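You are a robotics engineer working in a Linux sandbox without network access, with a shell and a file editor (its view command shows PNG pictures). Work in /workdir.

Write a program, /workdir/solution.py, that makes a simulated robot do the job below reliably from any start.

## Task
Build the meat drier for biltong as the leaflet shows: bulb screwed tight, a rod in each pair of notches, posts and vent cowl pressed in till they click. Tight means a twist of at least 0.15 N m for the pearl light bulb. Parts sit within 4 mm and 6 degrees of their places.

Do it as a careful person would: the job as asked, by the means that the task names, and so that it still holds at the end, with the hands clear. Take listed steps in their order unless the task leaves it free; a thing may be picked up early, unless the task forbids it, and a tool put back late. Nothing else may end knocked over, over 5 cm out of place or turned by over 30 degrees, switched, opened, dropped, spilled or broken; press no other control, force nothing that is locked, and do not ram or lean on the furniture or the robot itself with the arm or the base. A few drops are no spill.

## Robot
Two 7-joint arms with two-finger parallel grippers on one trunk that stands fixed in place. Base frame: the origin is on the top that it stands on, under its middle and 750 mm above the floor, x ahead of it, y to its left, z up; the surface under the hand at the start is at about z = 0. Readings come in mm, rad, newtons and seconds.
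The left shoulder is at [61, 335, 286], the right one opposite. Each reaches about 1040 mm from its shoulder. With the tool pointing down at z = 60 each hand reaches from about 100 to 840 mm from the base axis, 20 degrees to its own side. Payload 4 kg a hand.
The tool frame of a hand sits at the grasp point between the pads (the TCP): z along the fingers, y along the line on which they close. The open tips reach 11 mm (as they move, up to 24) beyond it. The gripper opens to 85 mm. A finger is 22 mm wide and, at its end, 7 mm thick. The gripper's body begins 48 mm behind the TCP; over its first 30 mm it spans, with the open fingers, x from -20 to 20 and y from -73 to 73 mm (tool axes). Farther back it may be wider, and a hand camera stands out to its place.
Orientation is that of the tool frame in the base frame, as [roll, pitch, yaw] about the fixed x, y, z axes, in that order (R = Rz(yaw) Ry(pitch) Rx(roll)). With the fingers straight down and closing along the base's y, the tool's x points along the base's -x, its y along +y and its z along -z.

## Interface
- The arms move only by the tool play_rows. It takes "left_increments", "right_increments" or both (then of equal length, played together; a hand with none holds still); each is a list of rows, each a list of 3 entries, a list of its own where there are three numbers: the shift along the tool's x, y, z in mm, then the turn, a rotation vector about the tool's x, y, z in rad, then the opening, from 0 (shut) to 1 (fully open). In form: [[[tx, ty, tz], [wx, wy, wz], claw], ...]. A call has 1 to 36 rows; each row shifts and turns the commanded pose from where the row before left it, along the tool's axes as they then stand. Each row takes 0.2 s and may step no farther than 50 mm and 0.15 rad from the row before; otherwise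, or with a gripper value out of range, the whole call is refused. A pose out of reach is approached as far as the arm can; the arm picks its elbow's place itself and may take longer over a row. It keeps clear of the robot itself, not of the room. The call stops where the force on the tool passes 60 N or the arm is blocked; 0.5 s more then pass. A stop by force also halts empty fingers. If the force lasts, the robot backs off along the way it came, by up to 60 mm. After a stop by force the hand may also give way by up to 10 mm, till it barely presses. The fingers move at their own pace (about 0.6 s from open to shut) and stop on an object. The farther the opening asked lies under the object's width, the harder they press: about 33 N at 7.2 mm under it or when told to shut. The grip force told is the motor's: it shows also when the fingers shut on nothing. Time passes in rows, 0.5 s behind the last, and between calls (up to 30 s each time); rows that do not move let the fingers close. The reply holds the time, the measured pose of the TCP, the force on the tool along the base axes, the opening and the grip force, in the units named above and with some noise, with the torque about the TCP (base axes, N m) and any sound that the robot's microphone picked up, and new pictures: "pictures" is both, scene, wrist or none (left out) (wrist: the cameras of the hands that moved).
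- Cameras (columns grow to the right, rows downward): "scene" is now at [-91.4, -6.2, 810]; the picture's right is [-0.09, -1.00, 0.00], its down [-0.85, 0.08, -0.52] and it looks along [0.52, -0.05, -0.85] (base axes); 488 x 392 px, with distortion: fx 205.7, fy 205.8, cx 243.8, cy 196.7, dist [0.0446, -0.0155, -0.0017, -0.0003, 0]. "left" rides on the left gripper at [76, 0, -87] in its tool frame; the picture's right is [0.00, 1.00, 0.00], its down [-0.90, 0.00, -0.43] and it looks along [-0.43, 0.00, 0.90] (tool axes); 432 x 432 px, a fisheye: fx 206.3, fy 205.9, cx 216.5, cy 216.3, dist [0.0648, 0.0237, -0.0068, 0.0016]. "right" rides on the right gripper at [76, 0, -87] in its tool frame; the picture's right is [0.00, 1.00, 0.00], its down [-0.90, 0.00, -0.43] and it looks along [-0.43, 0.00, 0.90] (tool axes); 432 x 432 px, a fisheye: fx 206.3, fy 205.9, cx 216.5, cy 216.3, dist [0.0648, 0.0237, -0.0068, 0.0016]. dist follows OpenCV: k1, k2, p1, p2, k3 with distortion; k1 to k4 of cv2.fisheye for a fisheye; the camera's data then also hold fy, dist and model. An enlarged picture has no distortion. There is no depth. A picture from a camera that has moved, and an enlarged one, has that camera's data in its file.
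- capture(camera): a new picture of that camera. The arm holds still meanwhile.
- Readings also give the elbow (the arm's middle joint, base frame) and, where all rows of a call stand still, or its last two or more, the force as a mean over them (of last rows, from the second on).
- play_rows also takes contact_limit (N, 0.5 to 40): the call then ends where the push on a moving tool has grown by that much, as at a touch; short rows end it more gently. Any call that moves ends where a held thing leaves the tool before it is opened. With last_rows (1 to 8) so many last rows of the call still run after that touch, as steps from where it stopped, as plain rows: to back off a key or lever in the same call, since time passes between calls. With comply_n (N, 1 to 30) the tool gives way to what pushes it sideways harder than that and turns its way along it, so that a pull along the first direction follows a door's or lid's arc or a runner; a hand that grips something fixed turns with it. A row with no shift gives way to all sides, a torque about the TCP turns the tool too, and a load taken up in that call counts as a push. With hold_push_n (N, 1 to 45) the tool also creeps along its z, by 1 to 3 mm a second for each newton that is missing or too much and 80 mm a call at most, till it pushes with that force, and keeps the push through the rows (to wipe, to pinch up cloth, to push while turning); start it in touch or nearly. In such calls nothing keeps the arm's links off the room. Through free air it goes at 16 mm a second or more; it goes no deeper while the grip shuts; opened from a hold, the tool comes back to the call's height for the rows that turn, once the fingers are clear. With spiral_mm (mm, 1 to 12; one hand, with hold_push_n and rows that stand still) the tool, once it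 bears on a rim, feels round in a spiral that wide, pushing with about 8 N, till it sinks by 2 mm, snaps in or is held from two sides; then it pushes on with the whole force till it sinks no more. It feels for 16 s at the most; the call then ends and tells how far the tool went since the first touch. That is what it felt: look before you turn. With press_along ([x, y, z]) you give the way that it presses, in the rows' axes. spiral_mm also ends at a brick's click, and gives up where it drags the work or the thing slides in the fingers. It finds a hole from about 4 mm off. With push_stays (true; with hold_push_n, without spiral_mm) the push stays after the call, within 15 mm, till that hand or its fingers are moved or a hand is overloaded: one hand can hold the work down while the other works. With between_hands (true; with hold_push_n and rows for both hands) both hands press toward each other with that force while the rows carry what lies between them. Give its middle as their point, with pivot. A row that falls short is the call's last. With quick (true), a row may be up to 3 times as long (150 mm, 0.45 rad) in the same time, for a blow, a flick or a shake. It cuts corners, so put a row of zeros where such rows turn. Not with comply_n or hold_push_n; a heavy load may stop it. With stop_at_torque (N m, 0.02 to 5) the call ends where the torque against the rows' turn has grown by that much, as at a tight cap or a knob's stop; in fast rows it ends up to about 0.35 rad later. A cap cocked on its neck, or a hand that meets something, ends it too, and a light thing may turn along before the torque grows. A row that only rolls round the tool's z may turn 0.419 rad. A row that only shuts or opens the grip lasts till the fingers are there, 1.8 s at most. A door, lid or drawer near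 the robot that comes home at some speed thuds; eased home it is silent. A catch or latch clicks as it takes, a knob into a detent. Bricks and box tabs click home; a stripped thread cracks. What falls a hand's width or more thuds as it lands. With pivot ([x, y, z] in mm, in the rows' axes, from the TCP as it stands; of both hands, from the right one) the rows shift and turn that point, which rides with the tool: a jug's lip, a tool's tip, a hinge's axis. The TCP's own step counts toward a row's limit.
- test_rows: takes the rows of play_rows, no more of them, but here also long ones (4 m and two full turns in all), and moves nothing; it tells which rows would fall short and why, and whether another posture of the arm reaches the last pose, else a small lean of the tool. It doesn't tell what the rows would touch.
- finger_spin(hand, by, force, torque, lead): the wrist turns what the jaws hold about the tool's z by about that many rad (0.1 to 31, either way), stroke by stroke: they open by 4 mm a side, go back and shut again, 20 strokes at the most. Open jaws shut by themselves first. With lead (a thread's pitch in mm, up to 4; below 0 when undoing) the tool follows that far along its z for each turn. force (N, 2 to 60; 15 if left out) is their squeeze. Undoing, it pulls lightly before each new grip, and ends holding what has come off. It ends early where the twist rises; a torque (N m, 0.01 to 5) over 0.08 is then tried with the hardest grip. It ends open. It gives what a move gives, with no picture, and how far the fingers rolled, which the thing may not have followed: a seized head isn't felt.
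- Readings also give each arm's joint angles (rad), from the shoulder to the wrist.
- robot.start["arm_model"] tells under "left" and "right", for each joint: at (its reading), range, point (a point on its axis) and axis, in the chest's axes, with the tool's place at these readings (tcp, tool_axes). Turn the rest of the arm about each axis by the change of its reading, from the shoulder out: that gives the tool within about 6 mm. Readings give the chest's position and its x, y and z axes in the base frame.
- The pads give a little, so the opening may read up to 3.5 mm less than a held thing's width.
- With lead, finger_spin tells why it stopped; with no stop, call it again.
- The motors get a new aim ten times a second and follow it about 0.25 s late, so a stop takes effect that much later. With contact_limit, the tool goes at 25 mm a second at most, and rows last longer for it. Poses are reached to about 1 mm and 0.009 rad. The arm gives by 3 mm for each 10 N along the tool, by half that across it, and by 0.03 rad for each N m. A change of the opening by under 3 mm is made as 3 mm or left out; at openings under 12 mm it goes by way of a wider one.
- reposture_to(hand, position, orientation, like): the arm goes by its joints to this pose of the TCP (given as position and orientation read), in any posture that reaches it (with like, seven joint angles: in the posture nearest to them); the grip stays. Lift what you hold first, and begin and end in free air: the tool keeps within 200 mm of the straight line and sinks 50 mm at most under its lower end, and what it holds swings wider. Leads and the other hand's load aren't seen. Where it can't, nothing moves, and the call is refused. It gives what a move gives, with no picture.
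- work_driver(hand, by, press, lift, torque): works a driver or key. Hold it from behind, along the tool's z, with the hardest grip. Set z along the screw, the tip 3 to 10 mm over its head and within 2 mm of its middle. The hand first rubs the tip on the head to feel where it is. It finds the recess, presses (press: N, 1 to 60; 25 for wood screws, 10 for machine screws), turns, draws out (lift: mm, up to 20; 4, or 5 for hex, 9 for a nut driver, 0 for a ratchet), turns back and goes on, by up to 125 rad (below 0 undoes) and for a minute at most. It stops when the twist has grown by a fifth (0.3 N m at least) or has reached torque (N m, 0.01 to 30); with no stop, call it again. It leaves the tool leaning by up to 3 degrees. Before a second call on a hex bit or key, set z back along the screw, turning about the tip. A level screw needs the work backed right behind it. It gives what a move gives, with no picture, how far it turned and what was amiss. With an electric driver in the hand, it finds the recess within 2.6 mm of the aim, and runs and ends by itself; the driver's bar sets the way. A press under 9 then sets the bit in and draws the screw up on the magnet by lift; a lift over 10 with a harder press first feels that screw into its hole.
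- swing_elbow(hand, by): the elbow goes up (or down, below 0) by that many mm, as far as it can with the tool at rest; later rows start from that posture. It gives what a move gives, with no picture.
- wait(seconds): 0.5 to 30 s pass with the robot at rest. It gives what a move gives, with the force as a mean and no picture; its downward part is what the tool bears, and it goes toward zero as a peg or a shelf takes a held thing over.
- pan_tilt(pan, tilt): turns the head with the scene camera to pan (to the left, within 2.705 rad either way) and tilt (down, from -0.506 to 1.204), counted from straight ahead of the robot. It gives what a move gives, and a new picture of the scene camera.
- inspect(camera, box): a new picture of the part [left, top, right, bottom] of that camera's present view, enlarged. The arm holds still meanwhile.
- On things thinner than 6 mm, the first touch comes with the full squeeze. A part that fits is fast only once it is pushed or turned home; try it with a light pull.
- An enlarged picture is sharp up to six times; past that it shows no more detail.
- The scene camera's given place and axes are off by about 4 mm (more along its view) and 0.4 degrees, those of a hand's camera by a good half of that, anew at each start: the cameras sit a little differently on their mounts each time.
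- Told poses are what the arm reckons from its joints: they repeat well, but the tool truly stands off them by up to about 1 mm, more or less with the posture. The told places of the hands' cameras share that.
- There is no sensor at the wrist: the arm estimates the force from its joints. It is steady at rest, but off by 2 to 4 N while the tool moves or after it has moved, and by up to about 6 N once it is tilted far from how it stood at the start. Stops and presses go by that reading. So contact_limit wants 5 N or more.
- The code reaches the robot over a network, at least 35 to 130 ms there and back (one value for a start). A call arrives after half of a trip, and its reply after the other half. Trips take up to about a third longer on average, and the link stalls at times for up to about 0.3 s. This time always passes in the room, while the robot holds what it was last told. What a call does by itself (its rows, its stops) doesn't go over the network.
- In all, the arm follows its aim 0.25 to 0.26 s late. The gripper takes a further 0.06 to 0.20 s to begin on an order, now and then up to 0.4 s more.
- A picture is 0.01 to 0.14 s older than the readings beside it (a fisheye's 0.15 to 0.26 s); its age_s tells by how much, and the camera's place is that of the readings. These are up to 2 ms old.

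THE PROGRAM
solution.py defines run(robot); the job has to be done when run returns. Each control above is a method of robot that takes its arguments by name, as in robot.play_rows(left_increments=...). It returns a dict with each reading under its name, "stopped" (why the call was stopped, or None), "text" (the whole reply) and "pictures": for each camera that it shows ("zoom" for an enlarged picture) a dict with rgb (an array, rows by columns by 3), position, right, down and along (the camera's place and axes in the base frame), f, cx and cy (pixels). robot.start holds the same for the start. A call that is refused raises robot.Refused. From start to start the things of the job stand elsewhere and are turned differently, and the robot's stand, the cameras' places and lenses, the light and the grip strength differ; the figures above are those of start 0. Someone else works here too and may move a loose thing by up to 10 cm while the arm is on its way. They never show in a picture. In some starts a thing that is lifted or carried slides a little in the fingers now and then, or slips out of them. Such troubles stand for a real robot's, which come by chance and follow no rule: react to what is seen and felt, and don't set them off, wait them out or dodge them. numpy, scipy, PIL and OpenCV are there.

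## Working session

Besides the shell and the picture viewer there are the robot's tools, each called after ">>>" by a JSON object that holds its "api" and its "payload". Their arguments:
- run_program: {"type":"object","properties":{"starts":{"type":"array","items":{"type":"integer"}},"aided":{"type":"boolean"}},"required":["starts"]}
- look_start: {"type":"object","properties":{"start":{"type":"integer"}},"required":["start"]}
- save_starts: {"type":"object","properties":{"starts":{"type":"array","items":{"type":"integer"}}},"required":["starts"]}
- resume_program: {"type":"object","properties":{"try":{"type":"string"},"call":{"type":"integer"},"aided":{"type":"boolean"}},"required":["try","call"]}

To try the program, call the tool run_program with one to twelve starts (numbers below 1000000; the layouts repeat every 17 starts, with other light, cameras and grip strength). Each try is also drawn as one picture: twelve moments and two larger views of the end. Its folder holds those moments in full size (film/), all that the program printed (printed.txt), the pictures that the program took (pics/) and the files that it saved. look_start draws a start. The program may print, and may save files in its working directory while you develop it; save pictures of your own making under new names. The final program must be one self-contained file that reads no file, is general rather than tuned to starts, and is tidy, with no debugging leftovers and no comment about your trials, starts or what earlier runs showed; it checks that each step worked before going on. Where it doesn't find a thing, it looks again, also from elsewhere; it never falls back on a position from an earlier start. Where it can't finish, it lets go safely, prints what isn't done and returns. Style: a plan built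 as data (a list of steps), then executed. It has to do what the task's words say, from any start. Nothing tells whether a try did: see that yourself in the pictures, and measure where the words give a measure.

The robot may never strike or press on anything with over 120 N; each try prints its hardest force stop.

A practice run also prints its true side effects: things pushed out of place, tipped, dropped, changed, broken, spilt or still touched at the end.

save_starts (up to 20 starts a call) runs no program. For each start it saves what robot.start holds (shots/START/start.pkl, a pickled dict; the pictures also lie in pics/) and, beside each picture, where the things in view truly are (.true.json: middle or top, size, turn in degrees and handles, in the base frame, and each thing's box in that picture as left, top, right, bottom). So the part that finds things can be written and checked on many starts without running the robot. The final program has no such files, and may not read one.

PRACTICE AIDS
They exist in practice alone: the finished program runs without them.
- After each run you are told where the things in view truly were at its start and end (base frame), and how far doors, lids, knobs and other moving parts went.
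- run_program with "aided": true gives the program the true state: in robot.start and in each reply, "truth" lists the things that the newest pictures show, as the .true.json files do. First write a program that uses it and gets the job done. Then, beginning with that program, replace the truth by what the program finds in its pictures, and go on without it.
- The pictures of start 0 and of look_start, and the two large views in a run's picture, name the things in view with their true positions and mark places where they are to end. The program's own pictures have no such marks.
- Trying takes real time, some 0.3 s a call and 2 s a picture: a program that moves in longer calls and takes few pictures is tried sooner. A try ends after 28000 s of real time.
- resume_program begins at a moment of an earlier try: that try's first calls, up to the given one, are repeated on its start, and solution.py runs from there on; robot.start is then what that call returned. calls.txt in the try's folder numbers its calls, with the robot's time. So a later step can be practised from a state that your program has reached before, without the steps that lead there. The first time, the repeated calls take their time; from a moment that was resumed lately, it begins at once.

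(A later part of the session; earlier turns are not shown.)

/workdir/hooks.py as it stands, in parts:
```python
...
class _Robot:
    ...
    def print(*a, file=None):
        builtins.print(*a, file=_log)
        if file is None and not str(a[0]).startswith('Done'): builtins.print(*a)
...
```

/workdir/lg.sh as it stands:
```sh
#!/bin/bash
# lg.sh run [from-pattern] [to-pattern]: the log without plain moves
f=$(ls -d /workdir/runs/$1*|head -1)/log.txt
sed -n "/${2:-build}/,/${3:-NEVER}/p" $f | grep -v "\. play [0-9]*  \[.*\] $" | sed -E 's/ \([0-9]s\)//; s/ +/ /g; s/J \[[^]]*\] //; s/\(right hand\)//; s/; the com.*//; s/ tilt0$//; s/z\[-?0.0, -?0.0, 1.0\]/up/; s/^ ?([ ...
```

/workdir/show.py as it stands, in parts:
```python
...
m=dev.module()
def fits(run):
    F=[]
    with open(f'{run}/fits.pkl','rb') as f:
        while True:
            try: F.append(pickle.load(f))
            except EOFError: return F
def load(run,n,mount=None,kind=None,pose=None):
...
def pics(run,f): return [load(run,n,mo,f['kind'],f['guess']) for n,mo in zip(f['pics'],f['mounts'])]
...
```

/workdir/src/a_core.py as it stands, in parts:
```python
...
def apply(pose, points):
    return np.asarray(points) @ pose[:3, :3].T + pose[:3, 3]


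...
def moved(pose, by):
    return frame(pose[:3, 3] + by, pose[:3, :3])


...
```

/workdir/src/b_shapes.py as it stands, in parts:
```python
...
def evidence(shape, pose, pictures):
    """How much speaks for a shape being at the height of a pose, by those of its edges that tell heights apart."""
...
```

>>> {"api": "run_program", "payload": {"starts": [0,13,15], "aided": true}}

```text
start 0: the program ran to its end; ended at 1152 s after 622 calls; force stops 0; side effects: none; picture: runs/028_start0/film.png
truly, at the start (base frame, mm): bulb guard middle [598.0, -371.0, 59.0], turned 135.0 degrees; end panel middle [285.0, 19.0, 111.0], turned 135.0 degrees; clear side pane middle [203.0, 101.0, 111.0], turned 135.0 degrees; end panel middle [246.0, 58.0, 111.0], turned 135.0 degrees; clear side pane middle [161.0, 143.0, 111.0], turned 135.0 degrees; hanging rod middle [527.0, -52.0, 28.0], turned 135.0 degrees; hanging rod middle [557.0, -22.0, 28.0], turned 135.0 degrees; hanging rod middle [587.0, 7.0, 28.0], turned 135.0 degrees; drier lid middle [775.0, -280.0, 29.0], turned 153.0 degrees; pearl light bulb middle [527.0, -314.0, 47.0], turned 135.0 degrees; corner post middle [410.0, 156.0, 121.0], turned 135.0 degrees; corner post middle [370.0, 195.0, 121.0], turned 135.0 degrees; corner post middle [331.0, 235.0, 121.0], turned 135.0 degrees; corner post middle [291.0, 274.0, 121.0], turned 135.0 degrees; vent cowl middle [699.0, -482.0, 28.0], turned 77.0 degrees; meat drier leaflet middle [421.0, -469.0, 133.0], turned 127.0 degrees
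truly, at the end (base frame, mm): bulb guard middle [439.0, -141.0, 87.0], turned 134.0 degrees; end panel middle [375.0, -77.0, 139.0], turned 135.0 degrees; clear side pane middle [396.0, -183.0, 139.0], turned 45.0 degrees; end panel middle [502.0, -203.0, 139.0], turned 135.0 degrees; clear side pane middle [480.0, -98.0, 139.0], turned 45.0 degrees; hanging rod middle [460.0, -117.0, 218.0], turned 135.0 degrees; hanging rod middle [440.0, -140.0, 218.0], turned 135.0 degrees; hanging rod middle [417.0, -162.0, 218.0], turned 135.0 degrees; drier lid middle [438.0, -140.0, 248.0], turned 135.0 degrees; pearl light bulb middle [438.0, -141.0, 83.0], turned 139.0 degrees; corner post middle [545.0, -162.0, 131.0], turned 135.0 degrees; corner post middle [460.0, -247.0, 131.0], turned 135.0 degrees; corner post middle [417.0, -35.0, 131.0], turned 135.0 degrees; corner post middle [332.0, -120.0, 131.0], turned 135.0 degrees; vent cowl middle [438.0, -140.0, 270.0], turned 77.0 degrees; drier base middle [438.0, -141.0, 40.0], turned 135.0 degrees
press in the vent cowl: the cowl slipped out of the fingers
real 1173s cpu 124s calls 622 pics 272

start 13: the program ran to its end; ended at 463 s after 224 calls; force stops 0; side effects: none; picture: runs/028_start13/film.png
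truly, at the start (base frame, mm): bulb guard middle [613.0, -407.0, 59.0], turned 142.0 degrees; end panel middle [285.0, 19.0, 111.0], turned 135.0 degrees; clear side pane middle [203.0, 101.0, 111.0], turned 135.0 degrees; end panel middle [246.0, 58.0, 111.0], turned 135.0 degrees; clear side pane middle [161.0, 143.0, 111.0], turned 135.0 degrees; hanging rod middle [527.0, -52.0, 28.0], turned 135.0 degrees; hanging rod middle [557.0, -23.0, 28.0], turned 135.0 degrees; hanging rod middle [587.0, 7.0, 28.0], turned 135.0 degrees; drier lid middle [704.0, -260.0, 29.0], turned -28.0 degrees; pearl light bulb middle [527.0, -315.0, 47.0], turned 135.0 degrees; corner post middle [410.0, 156.0, 121.0], turned 135.0 degrees; corner post middle [371.0, 195.0, 121.0], turned 135.0 degrees; corner post middle [331.0, 235.0, 121.0], turned 135.0 degrees; corner post middle [291.0, 274.0, 121.0], turned 135.0 degrees; vent cowl middle [767.0, -464.0, 16.0], turned -57.0 degrees; drier board middle [484.0, -95.0, 18.0], turned 135.0 degrees
truly, at the end (base frame, mm): bulb guard middle [438.0, -141.0, 87.0], turned 141.0 degrees; end panel middle [285.0, 19.0, 111.0], turned 135.0 degrees; clear side pane middle [203.0, 101.0, 111.0], turned 135.0 degrees; end panel middle [246.0, 58.0, 111.0], turned 135.0 degrees; clear side pane middle [161.0, 143.0, 111.0], turned 135.0 degrees; hanging rod middle [529.0, -55.0, 28.0], turned 135.0 degrees; hanging rod middle [551.0, -28.0, 23.0], turned 129.0 degrees; hanging rod middle [587.0, 7.0, 28.0], turned 135.0 degrees; drier lid middle [704.0, -260.0, 29.0], turned -28.0 degrees; pearl light bulb middle [438.0, -141.0, 83.0], turned 144.0 degrees; corner post middle [545.0, -162.0, 131.0], turned 135.0 degrees; corner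 post middle [461.0, 42.0, 22.0], turned 44.0 degrees; corner post middle [331.0, 235.0, 121.0], turned 135.0 degrees; corner post middle [291.0, 274.0, 121.0], turned 135.0 degrees; vent cowl middle [767.0, -464.0, 16.0], turned -57.0 degrees; drier base middle [438.0, -141.0, 40.0], turned 135.0 degrees
press in post 2: the post slipped out of the fingers
press in post 2: the hand has no room at the post
press in post 2: the hand has no room at the post
press in post 2: the hand has no room at the post
press in post 2: the hand has no room at the post
press in post 2: the hand has no room at the post
press in post 2: the hand has no room at the post
press in post 2: the hand has no room at the post
press in post 2: the hand has no room at the post
Stopped, because the post could not be built in. Not done: press in post 2; press in post 3; press in post 4; slide in end panel 1; slide in end panel 2; slide in clear pane 1; slide in clear pane 2; lay rod 1 in its notches; lay rod 2 in its notches; lay rod 3 in its notches; set the lid on the posts; press in the vent cowl
real 478s cpu 102s calls 224 pics 99

start 15: the program ran to its end; ended at 337 s after 194 calls; force stops 0; side effects: none; picture: runs/028_start15/film.png
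truly, at the start (base frame, mm): bulb guard middle [587.0, -359.0, 59.0], turned 55.0 degrees; end panel middle [285.0, 19.0, 111.0], turned 135.0 degrees; clear side pane middle [203.0, 101.0, 111.0], turned 135.0 degrees; end panel middle [246.0, 58.0, 111.0], turned 135.0 degrees; clear side pane middle [161.0, 143.0, 111.0], turned 135.0 degrees; hanging rod middle [527.0, -52.0, 28.0], turned 135.0 degrees; hanging rod middle [557.0, -22.0, 28.0], turned 135.0 degrees; hanging rod middle [587.0, 7.0, 28.0], turned 135.0 degrees; drier lid middle [757.0, -226.0, 29.0], turned -36.0 degrees; pearl light bulb middle [654.0, -438.0, 31.0], turned -154.0 degrees; corner post middle [410.0, 156.0, 121.0], turned 135.0 degrees; corner post middle [370.0, 195.0, 121.0], turned 135.0 degrees; corner post middle [331.0, 235.0, 121.0], turned 135.0 degrees; corner post middle [291.0, 274.0, 121.0], turned 135.0 degrees; vent cowl middle [752.0, -473.0, 22.0], turned 139.0 degrees; meat drier leaflet middle [418.0, -460.0, 133.0], turned 131.0 degrees
truly, at the end (base frame, mm): bulb guard middle [438.0, -140.0, 87.0], turned 55.0 degrees; end panel middle [285.0, 19.0, 111.0], turned 135.0 degrees; clear side pane middle [203.0, 101.0, 111.0], turned 135.0 degrees; end panel middle [246.0, 58.0, 111.0], turned 135.0 degrees; clear side pane middle [161.0, 143.0, 111.0], turned 135.0 degrees; hanging rod middle [526.0, -54.0, 28.0], turned 135.0 degrees; hanging rod middle [557.0, -22.0, 28.0], turned 135.0 degrees; hanging rod middle [587.0, 7.0, 28.0], turned 135.0 degrees; drier lid middle [757.0, -226.0, 29.0], turned -36.0 degrees; pearl light bulb middle [438.0, -140.0, 83.0], turned -102.0 degrees; corner post middle [447.0, 58.0, 41.0], turned 46.0 degrees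; corner post middle [370.0, 195.0, 121.0], turned 135.0 degrees; corner post middle [331.0, 235.0, 121.0], turned 135.0 degrees; corner post middle [291.0, 274.0, 121.0], turned 135.0 degrees; vent cowl middle [752.0, -473.0, 22.0], turned 139.0 degrees; drier board middle [484.0, -95.0, 18.0], turned 135.0 degrees
press in post 1: the post has slid in the fingers
Stopped, because the post slipped out of the fingers. Not done: press in post 1; press in post 2; press in post 3; press in post 4; slide in end panel 1; slide in end panel 2; slide in clear pane 1; slide in clear pane 2; lay rod 1 in its notches; lay rod 2 in its notches; lay rod 3 in its notches; set the lid on the posts; press in the vent cowl
real 437s cpu 105s calls 194 pics 101
```

```bash
cd /workdir && python3 rep.py 028 500; for s in 13 15; do ./lg.sh 028_start$s "FAULT" | grep -v "< fit.*q0.[0-3]" | head -24; echo; done; ./lg.sh 028_start0 "= 14 " | grep -v "< fit" | tail -22; grep -c FAULT runs/028_start0/log.txt
```

```text
028_start0 done 15 4:slid,E[-1,1,34],slid | 7:slid | 14:"the cowl slipped out of the fingers",repick
028_start13 done 3 0:slid | 3:E[1,1,16],"the post slipped out of the fingers",seek,aside,"the hand has no room at the post",aside,"the hand has no room at the post",aside,"the hand has no room at the post",aside,"the hand has no room at the post",aside,"the hand has no room at the post",aside,"the hand has no room at the post",aside,"the hand has no room at the post",aside,"the hand has no room at the post",Stopped, because the post could not be built in. Not done: p
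028_start15 done 2 2:E[1,1,37],E[-12,10,35],E[-15,11,36],slid,E[-8,11,44],E[-9,9,44],slid,E[-6,8,32],E[-7,8,32],E[-23,15,26],E[-25,12,26],"the post has slid in the fingers",E[-25,12,25],E[-24,10,24],E[-28,9,24],E[-28,9,24],E[-30,9,24],E[-40,15,22],E[-41,12,22],E[-42,9,23],Stopped, because the post slipped out of the fingers. Not do
169 FAULT in row 0 of 3
170 . play 3 {'cl': 10} [ 285.7 -123.3 224.7] w20.0 F [0, 1, -1] 
172 < fit #116 POST q0.68 [ 287. -122.7 50.1] up h-180.4 ERR[ 0.6 1.1 16.1]
172 < fit #117 POST q0.60 [ 287.3 -122.4 30.6] up h-180.3 ERR[ 0.7 1.2 -3.4]
172 < fit #118 POST q0.71 [ 287. -122.7 34.8] up h-180.4 ERR[0.6 1.1 0.8]
172 < look_at_grip check_grip grip [ -0.1 -0.4 174.6] [-0. -0.3 0. ] ERR[ 0.6 1.1 16.1]
172 FAULT in row 9 of 21
173 . play 21 {'cl': 10} [149.6 13. 228.7] w11.6 F [0, 2, -1] 
press in post 2: the post slipped out of the fingers
173 > recover 
174 . play 6 {'cl': 15} [149.8 13.2 288.4] w11.6 F [0, 0, 0] 
178 > seek post
184 < fit #136 POST q0.79 [219.7 -81.9 25.9] z[-1.0, 0.02, -0.01] h-86.6 ERR[-2.9 -0.2 3.1] tilt90
184 < fit #137 POST q0.68 [172. -80.5 28.1] z[-1.0, 0.02, -0.02] h-42.2 ERR[-50.6 1.6 3.9] tilt90
184 < fit #138 POST q0.58 [141.9 -87.4 20.4] z[-0.99, 0.17, 0.0] h-100.7 ERR[-79.1 11.3 -1.5] tilt90
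184 < fit #139 POST q0.62 [ 118.1 -148. 28.4] z[-1.0, -0.02, -0.03] h-47.8 ERR[-104.5 -70. 3.6] tilt90
184 < fit #140 POST q0.73 [ 15.1 -77.9 29. ] z[1.0, -0.02, -0.01] h-105.0 ERR[10.5 0.3 5.5] tilt90
184 < detect post 6 [219.7 -81.9 25.9] z[-1.0, 0.02, -0.01] h-86.6 ERR[-2.9 -0.2 3.1] tilt90 (16s)
188 < fit #141 POST q0.85 [219.4 -81. 26.3] z[-1.0, 0.02, 0.01] h-101.3 ERR[-3.1 0.8 5.1] tilt90
188 < fit #142 POST q0.88 [219.1 -81. 26.4] z[-1.0, 0.01, -0.02] h-64.7 ERR[-3.4 0.7 1.8] tilt90
188 < seek (17s)
188 < choose [inf, 0.0, 0.0, 0.0]
188 > put_aside 
press in post 2: the hand has no room at the post

142 FAULT in row 1 of 3
143 . play 3 {'cl': 10} [ 230.5 -123.6 224.8] w20.1 F [1, 0, -1] 
145 < fit #110 POST q0.63 [ 231.5 -123.5 49.2] z[-0.01, 0.0, 1.0] h-0.4 ERR[ 0.6 1.3 37.2]
145 < fit #111 POST q0.61 [ 231.8 -123.4 17.7] z[-0.01, 0.0, 1.0] h-0.4 ERR[0.8 1.2 5.7]
145 < fit #112 POST q0.57 [ 231.3 -123.9 25.1] up h-0.3 ERR[ 0.7 1.2 13.1]
145 < look_at_grip check_grip grip [ 1.1 0. 175.6] [0.1 0.3 0. ] ERR[ 0.6 1.3 37.2]
146 . play 15 {'cl': 10} [197.5 -96.1 223.8] w21.1 F [2, 2, 2] stopped in row 5 : TOUCH
148 < look_at_grip check_grip grip [ -2. -0.1 176.3] [ 0.1 -0.1 0.1] ERR[-12.2 9.9 34.7] tilt13
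148 FAULT in row 8 of 12
149 . play 12 {'cl': 10} [190.1 -89.2 222.5] w21.1 F [0, 4, 0] stopped in row 4 : TOUCH
151 < look_at_grip check_grip grip [ -2. 0.4 175. ] [-0. -0.1 0. ] ERR[-15.2 10.8 36. ] tilt16
152 . play 9 {'cl': 10} [187.5 -87.6 222.2] w20.4 F [0, 4, 0] stopped in row 3 : TOUCH
154 < look_at_grip check_grip SLID grip [-19.4 0.5 167.2] [ 0.1 -5.6 -0. ] ERR[-8.4 10.6 43.5] tilt17
155 . play 12 {'cl': 10} [186.8 -88.2 222.6] w20.1 F [-1, 2, 1] stopped in row 2 : TOUCH
157 < fit #122 POST q0.46 [ 214.7 -115.4 59.5] z[-0.15, 0.16, 0.97] h0.5 ERR[-9.4 8.8 43.7] tilt17
157 < fit #123 POST q0.46 [ 216.1 -116.4 55.5] z[-0.16, 0.17, 0.97] h0.6 ERR[-8.4 8.2 39.6] tilt17
157 < fit #124 POST q0.54 [ 228.8 -116. 53. ] z[-0.24, 0.17, 0.96] h1.5 ERR[-5.2 8.3 35.2] tilt17
157 < look_at_grip check_grip grip [-18.9 -0.8 166.6] [ 0.5 -5.6 0. ] ERR[-9.4 8.8 43.7] tilt17
158 . play 11 {'cl': 10} [186.4 -89.1 222.6] w20.1 F [-2, 2, 0] stopped in row 2 : TOUCH
160 < fit #125 POST q0.46 [ 215.2 -116.9 58.9] z[-0.15, 0.17, 0.97] h0.5 ERR[-8.9 9.2 43.1] tilt17
160 < fit #126 POST q0.48 [ 216.5 -117.5 56. ] z[-0.16, 0.17, 0.97] h0.6 ERR[-8.5 8.6 40. ] tilt17
160 < fit #127 POST q0.55 [ 227.3 -118.5 49.2] z[-0.23, 0.17, 0.96] h1.3 ERR[-5.6 7.7 31.6] tilt17
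160 < look_at_grip check_grip SLID grip [-31. -0.3 177.9] [ 0.6 -10.2 0. ] ERR[-5.6 7.7 31.6] tilt17
160 FAULT in row 3 of 22

595 . play 5 {'cl': 10} [-325.4 120.8 45.9] w76.5 F [-3, 1, 1] 
596 > bring 
597 . play 2 {'cl': 10} [-325.6 120.9 57.6] w55.1 F [-3, 2, -2] 
599 < look_at_grip check_grip grip [-0.2 0.6 32.4] [-0. 0.1 -0. ] ERR[0.9 0.4 1.7]
600 . play 19 {'cl': 10} [-251.2 70.5 181.4] w55.1 F [-3, 1, -1] 
602 < look_at_grip check_grip grip [-0.2 0.5 32.4] [-0.1 1.1 0.1] ERR[0.8 0.2 2.5] tilt1
603 . play 11 {'cl': 10} [-188.2 64.7 292.2] w55.1 F [-3, 1, 0] 
605 < look_at_grip check_grip grip [-0.2 0.4 32.1] [-0.1 0.9 0. ] ERR[0.3 0.1 2.6] tilt1
606 . play 7 {'cl': 10} [-97.4 64.6 308.6] w55.1 F [-2, 0, 0] 
608 < look_at_grip check_grip grip [-0.2 0.2 31.9] [-0.1 0.9 -0. ] ERR[0.5 0.2 2.2] tilt1
609 . play 9 {'cl': 10} [ 1.3 64.7 302.5] w55.1 F [-2, 1, 1] 
609 > insert 
613 < look_at_grip check_grip grip [-0. 0.6 32.5] [-0.1 0.9 -0. ] ERR[ 0.5 -0.1 1.5] tilt1
615 . play 9 {'cl': 7} [ 1.8 64.8 289.4] w55.1 F [-2, 1, 1] stopped in row 7 : TOUCH
615 < insert height 2.8
616 . play 9 {'hold_push_n': 25} [ 1.9 65. 286.9] w55.1 F [-6, 0, 24] heard: snap
616 < press True height 0.3
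616 > release 
622 < standing 2.1
622 < build DONE press in the vent cowl miss [ 0.4 -0.2 2.1] tilt 0.1
Done: press in the vent cowl
real 1173s cpu 124s calls 622 pics 272
10
```

View /workdir/runs/028_start0/film.png

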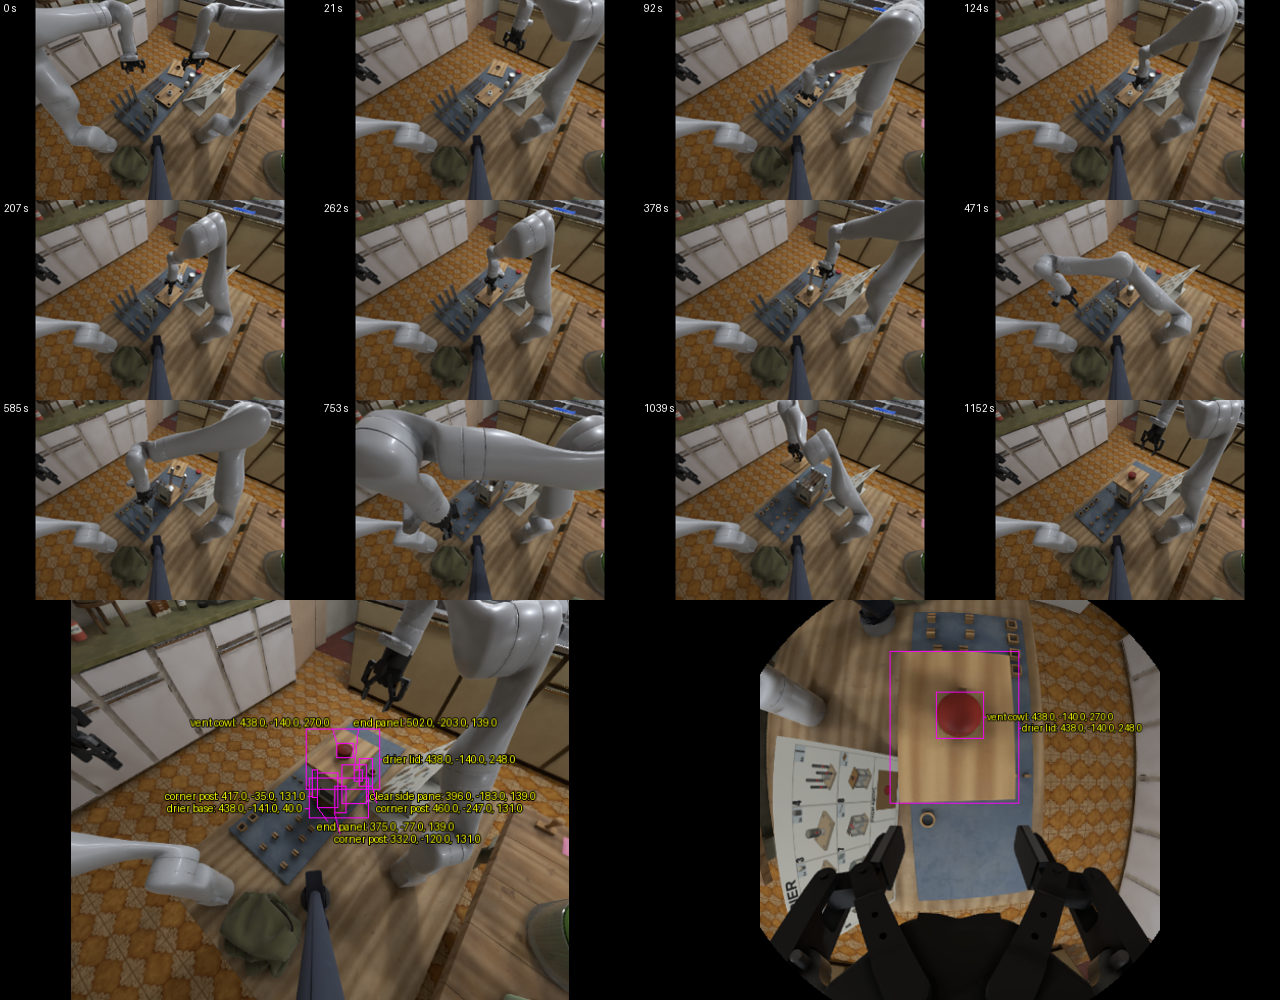

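```bash
cd /workdir && cat > lk.py <<'E'
from show import *
import glob
K={x.name:x for x in m.__dict__.values() if isinstance(x,m.Kind)}
def looks(pat):
    for run in sorted(glob.glob(f'/workdir/runs/{pat}')):
        F=fits(run)
        with open(run+'/looks.pkl','rb') as f:
            while True:
                try: l=pickle.load(f)
                except EOFError: break
                k=K[l['kind']]; l['k']=k; l['pose']=l['tool']@l['old']; l['run']=run; l['f']=dict(F[l['fit']],guess=l['pose'])
                l['mid']=(k.body.min(0)+k.body.max(0))/2
                if not l['truth']: continue
                c=m.apply(l['pose'],l['mid']); t=min(l['truth'],key=lambda t:np.linalg.norm(c-t['centre'])); l['true']=np.array(t['centre']); l['err']=c-l['true']
                yield l
E
cat > t12.py <<'E'
from lk import *
np.set_printoptions(precision=0,suppress=True,linewidth=200)
for l in looks('028*'):
    if l['kind']!=sys.argv[1] or np.linalg.norm(l['err'][:2])>6: continue
    P=pics(l['run'],l['f']); ds=np.arange(0,50,1.5)
    E=np.array([[m.evidence(l['k'].shape,m.moved(l['pose'],-m.Z*d),[p]) for d in ds] for p in P]); T=E.sum(0); i=T[3:].argmax()+3; j=abs(ds-l['err'][2]).argmin()
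    print(l['run'][-7:],l['call'],'true %.0f'%l['err'][2],'H0',E[:,:2].max(1),'best %.0f'%ds[i],E[:,i],'attrue',E[:,max(j-1,0):j+2].max(1))
E
python3 t12.py post
```

```text
_start0 136 true 1 H0 [ 7. -4.] best 4 [  2. -17.] attrue [ 7. -4.]
_start0 139 true 1 H0 [13. -6.] best 4 [  8. -10.] attrue [13. -6.]
_start0 144 true 0 H0 [ -3.   0.   9. -10.] best 4 [8. 2. 7. 6.] attrue [ -3.   0.   9. -10.]
_start0 167 true 0 H0 [13. -1.] best 4 [-1. -7.] attrue [13. -1.]
_start0 170 true 0 H0 [15. -9.] best 4 [  5. -12.] attrue [15. -9.]
_start0 175 true 1 H0 [-1. -2. 17. -3.] best 4 [-6.  1. -0. 18.] attrue [-1. -2. 17. -3.]
_start0 197 true 1 H0 [14.  6.] best 4 [ -2. -11.] attrue [14.  6.]
_start0 203 true 34 H0 [-28.  -4.] best 33 [85. -9.] attrue [85. -3.]
_start0 206 true 1 H0 [131.  -1.] best 10 [  0. -10.] attrue [131.  -1.]
_start0 209 true 2 H0 [87. 15.] best 9 [  3. -10.] attrue [87. 15.]
_start0 214 true 1 H0 [ 1. 16. 60. 24.] best 9 [ 0. -3. -2. -7.] attrue [ 1. 16. 60. 24.]
_start0 238 true 1 H0 [20.  3.] best 4 [-3. -7.] attrue [20.  3.]
_start0 241 true 0 H0 [ 19. -11.] best 4 [ -4. -11.] attrue [ 19. -11.]
_start0 246 true -0 H0 [ 0.  1. 18.  3.] best 4 [ 8.  1. -3. 21.] attrue [ 0.  1. 18.  3.]
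start13 138 true -0 H0 [16. -4.] best 4 [  9. -19.] attrue [16. -4.]
start13 141 true 1 H0 [ 8. -9.] best 4 [ 7. -8.] attrue [ 8. -9.]
start13 146 true 0 H0 [ 3.  2. 11. -1.] best 4 [14.  3. 12.  8.] attrue [ 3.  2. 11. -1.]
start13 172 true 15 H0 [18. -1.] best 15 [140.   0.] attrue [140.   4.]
start15 145 true 37 H0 [14. -8.] best 36 [38.  3.] attrue [38.  3.]
```

```bash
cd /workdir && sed -n '/= 14 /,$p' runs/028_start0/log.txt | sed -E 's/ \([0-9]s\)//; s/ +/ /g; s/J \[[^]]*\] //; s/\(right hand\)//; s/; the com.*//' | cut -c1-150 | sed -n 6,26p; python3 t12.py "end panel" | awk '{print}' | cut -c8-120; python3 t12.py pane | cut -c8-130;  python3 t12.py guard | cut -c8-130
```

```text
 573 1068.8 > pick 
 574 1072.2 . play 10 [-425.8 124.6 70.3] w74.5 F [-1, 0, -1] 
 575 1073.2 . play 2 [-425.7 124.7 70.6] w74.5 F [-1, 0, -1] 
 576 1073.2 < fit #335 COWL q0.64 [-425.7 123.2 13.7] z[0.06, -0.05, 1.0] h-237.5 ERR[0.4 0.2 1.2] tilt0
 577 1075.2 . play 2 [-423.2 121. 71.4] w74.5 F [-1, 2, -1] 
 578 1076.2 . play 2 [-422.3 119.9 71.2] w74.5 F [-2, 0, -2] 
 579 1078.5 . play 5 {'contact_limit': 10} [-423.9 121. 46.7] w74.5 F [-3, 1, 2] 
 580 1080.2 . play 1 [-423.9 121. 46.6] w56.1 F [-2, 1, 2] 
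 580 1080.2 > bring 
 581 1081.7 . play 2 {'contact_limit': 10} [-424.1 121.1 59.7] w56.1 F [-2, 1, -2] 
 583 1081.7 < fit #336 COWL q0.59 [-425.8 122.3 27.3] z[0.03, -0.01, 1.0] h-237.5 ERR[-0.1 -0. 1.8] tilt2
 583 1081.7 < fit #337 COWL q0.60 [-425.9 122.5 27.1] z[0.03, -0.01, 1.0] h-237.5 ERR[-0.2 0.1 1.6] tilt2
 583 1081.7 < fit #338 COWL q0.57 [-425.4 121.8 27.8] z[0.02, 0.0, 1.0] h-237.4 ERR[ 0.1 -0.3 2.3] tilt2
 583 1081.7 < look_at_grip check_grip grip [ 0.5 0.2 32.5] [-0.1 3.1 -0. ] ERR[-0.1 -0. 1.8] tilt2
 584 1087.1 . play 30 {'contact_limit': 10} [-317. 116.5 60.7] w48.3 F [0, 0, 2] stopped in row 6 : the held thing left the tool
press in the vent cowl: the cowl slipped out of the fingers
 584 1087.1 > recover 
 585 1090.2 . play 7 {'contact_limit': 15} [-314. 113.5 121.1] w48.3 F [-2, 2, -1] 
 586 1092.0 . play 4 [-320.5 134.4 222.4] w48.3 F [0, 1, 0] 
 588 1094.3 . play 6 [-390.4 221.1 172. ] w48.3 F [-1, 1, -1] 
 589 1094.3 < fit #339 COWL q0.65 [-328.3 121.1 14.2] z[0.14, -0.03, 0.99] h-238.1 ERR[ 0.7 -0.9 1.6] tilt0
 271 true -0 H0 [-26. 176.] best 4 [-27.  29.] attrue [-26. 176.]
 274 true 1 H0 [-24. 281.] best 24 [-25.  62.] attrue [-24. 281.]
 277 true -0 H0 [-23. 268.] best 48 [ 1. 46.] attrue [-23. 268.]
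 281 true 1 H0 [-13. 127.] best 26 [-21. -62.] attrue [-13. 127.]
 286 true 3 H0 [  0. -29. -43. 242.] best 4 [  0.  -8. -25.  -1.] attrue [  0.  -8. -25. 242.]
 311 true 2 H0 [-22. 141.] best 4 [-29.  77.] attrue [-16. 141.]
 314 true 21 H0 [-40. -48.] best 22 [-35. 212.] attrue [-34. 212.]
 317 true 1 H0 [-15. 222.] best 4 [-34.   1.] attrue [-15. 222.]
 320 true -0 H0 [-13. 112.] best 48 [-11.  55.] attrue [-13. 112.]
 324 true -0 H0 [-12. 114.] best 44 [-18. -34.] attrue [-12. 114.]
 329 true 1 H0 [  0.  -0. -16. 158.] best 48 [ -3.  -5. -16. -42.] attrue [  0.  -0. -16. 158.]
 357 true 0 H0 [ 3. 64.  2.] best 4 [ 0. 53. -2.] attrue [ 3. 64.  2.]
 361 true 1 H0 [ 1. 69. -1.] best 4 [ 1. 17. -0.] attrue [ 1. 69. -1.]
 365 true 1 H0 [ -0. 106.  -1.] best 4 [-0. 16. -1.] attrue [ -0. 106.  -1.]
 369 true 0 H0 [  1. 118.   0.] best 4 [ 0. 26. -0.] attrue [  1. 118.   0.]
 374 true 0 H0 [  5. 101.   9.] best 4 [ 6. 16.  9.] attrue [  5. 101.   9.]
 380 true 1 H0 [  0.   1.   2. 111.   4.] best 4 [3. 2. 1. 2. 2.] attrue [  0.   1.   2. 111.   4.]
 407 true 1 H0 [2. 9. 0.] best 22 [ 0. 15. -0.] attrue [ 2. 10.  0.]
 412 true 1 H0 [  0. 133.  -0.] best 4 [ 0. 30.  0.] attrue [  0. 133.  -0.]
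 416 true 1 H0 [  0. 113.  -0.] best 16 [ 0. 15. -0.] attrue [  0. 113.  -0.]
 421 true 1 H0 [  3. 149.   3.] best 26 [17. 27.  8.] attrue [  3. 149.   3.]
 427 true 1 H0 [ 2.  2.  1. 93.  1.] best 4 [  0.   1.   1. -29.   0.] attrue [ 2.  2.  1. 93.  1.]
 99 true -1 H0 [281. 103.] best 6 [ -9. -13.] attrue [281. 103.]
 102 true 0 H0 [268. 122.] best 50 [-50.  13.] attrue [268. 122.]
 105 true -0 H0 [241. 118.] best 21 [-29.   6.] attrue [241. 118.]
 110 true -1 H0 [ 56.  39. 140.  70.] best 6 [  9.  48. -28.  -0.] attrue [ 56.  39. 140.  70.]
 104 true -0 H0 [261. 133.] best 6 [-5. 15.] attrue [261. 133.]
 107 true -1 H0 [235. 119.] best 6 [ -5. -18.] attrue [235. 119.]
 110 true -1 H0 [185. 111.] best 6 [ 30. -15.] attrue [185. 111.]
 115 true -1 H0 [ 50.  35. 179.  72.] best 6 [16. 52. 19.  1.] attrue [ 50.  35. 179.  72.]
 109 true -0 H0 [272.  81.] best 42 [-17.  -9.] attrue [272.  81.]
 112 true 0 H0 [282.  95.] best 50 [-60.  25.] attrue [282.  95.]
 115 true -0 H0 [268. 122.] best 50 [-51. -17.] attrue [268. 122.]
 120 true -1 H0 [ 59.  86. 333.  83.] best 50 [ 67. -45. -50.  -2.] attrue [ 59.  86. 333.  83.]
```

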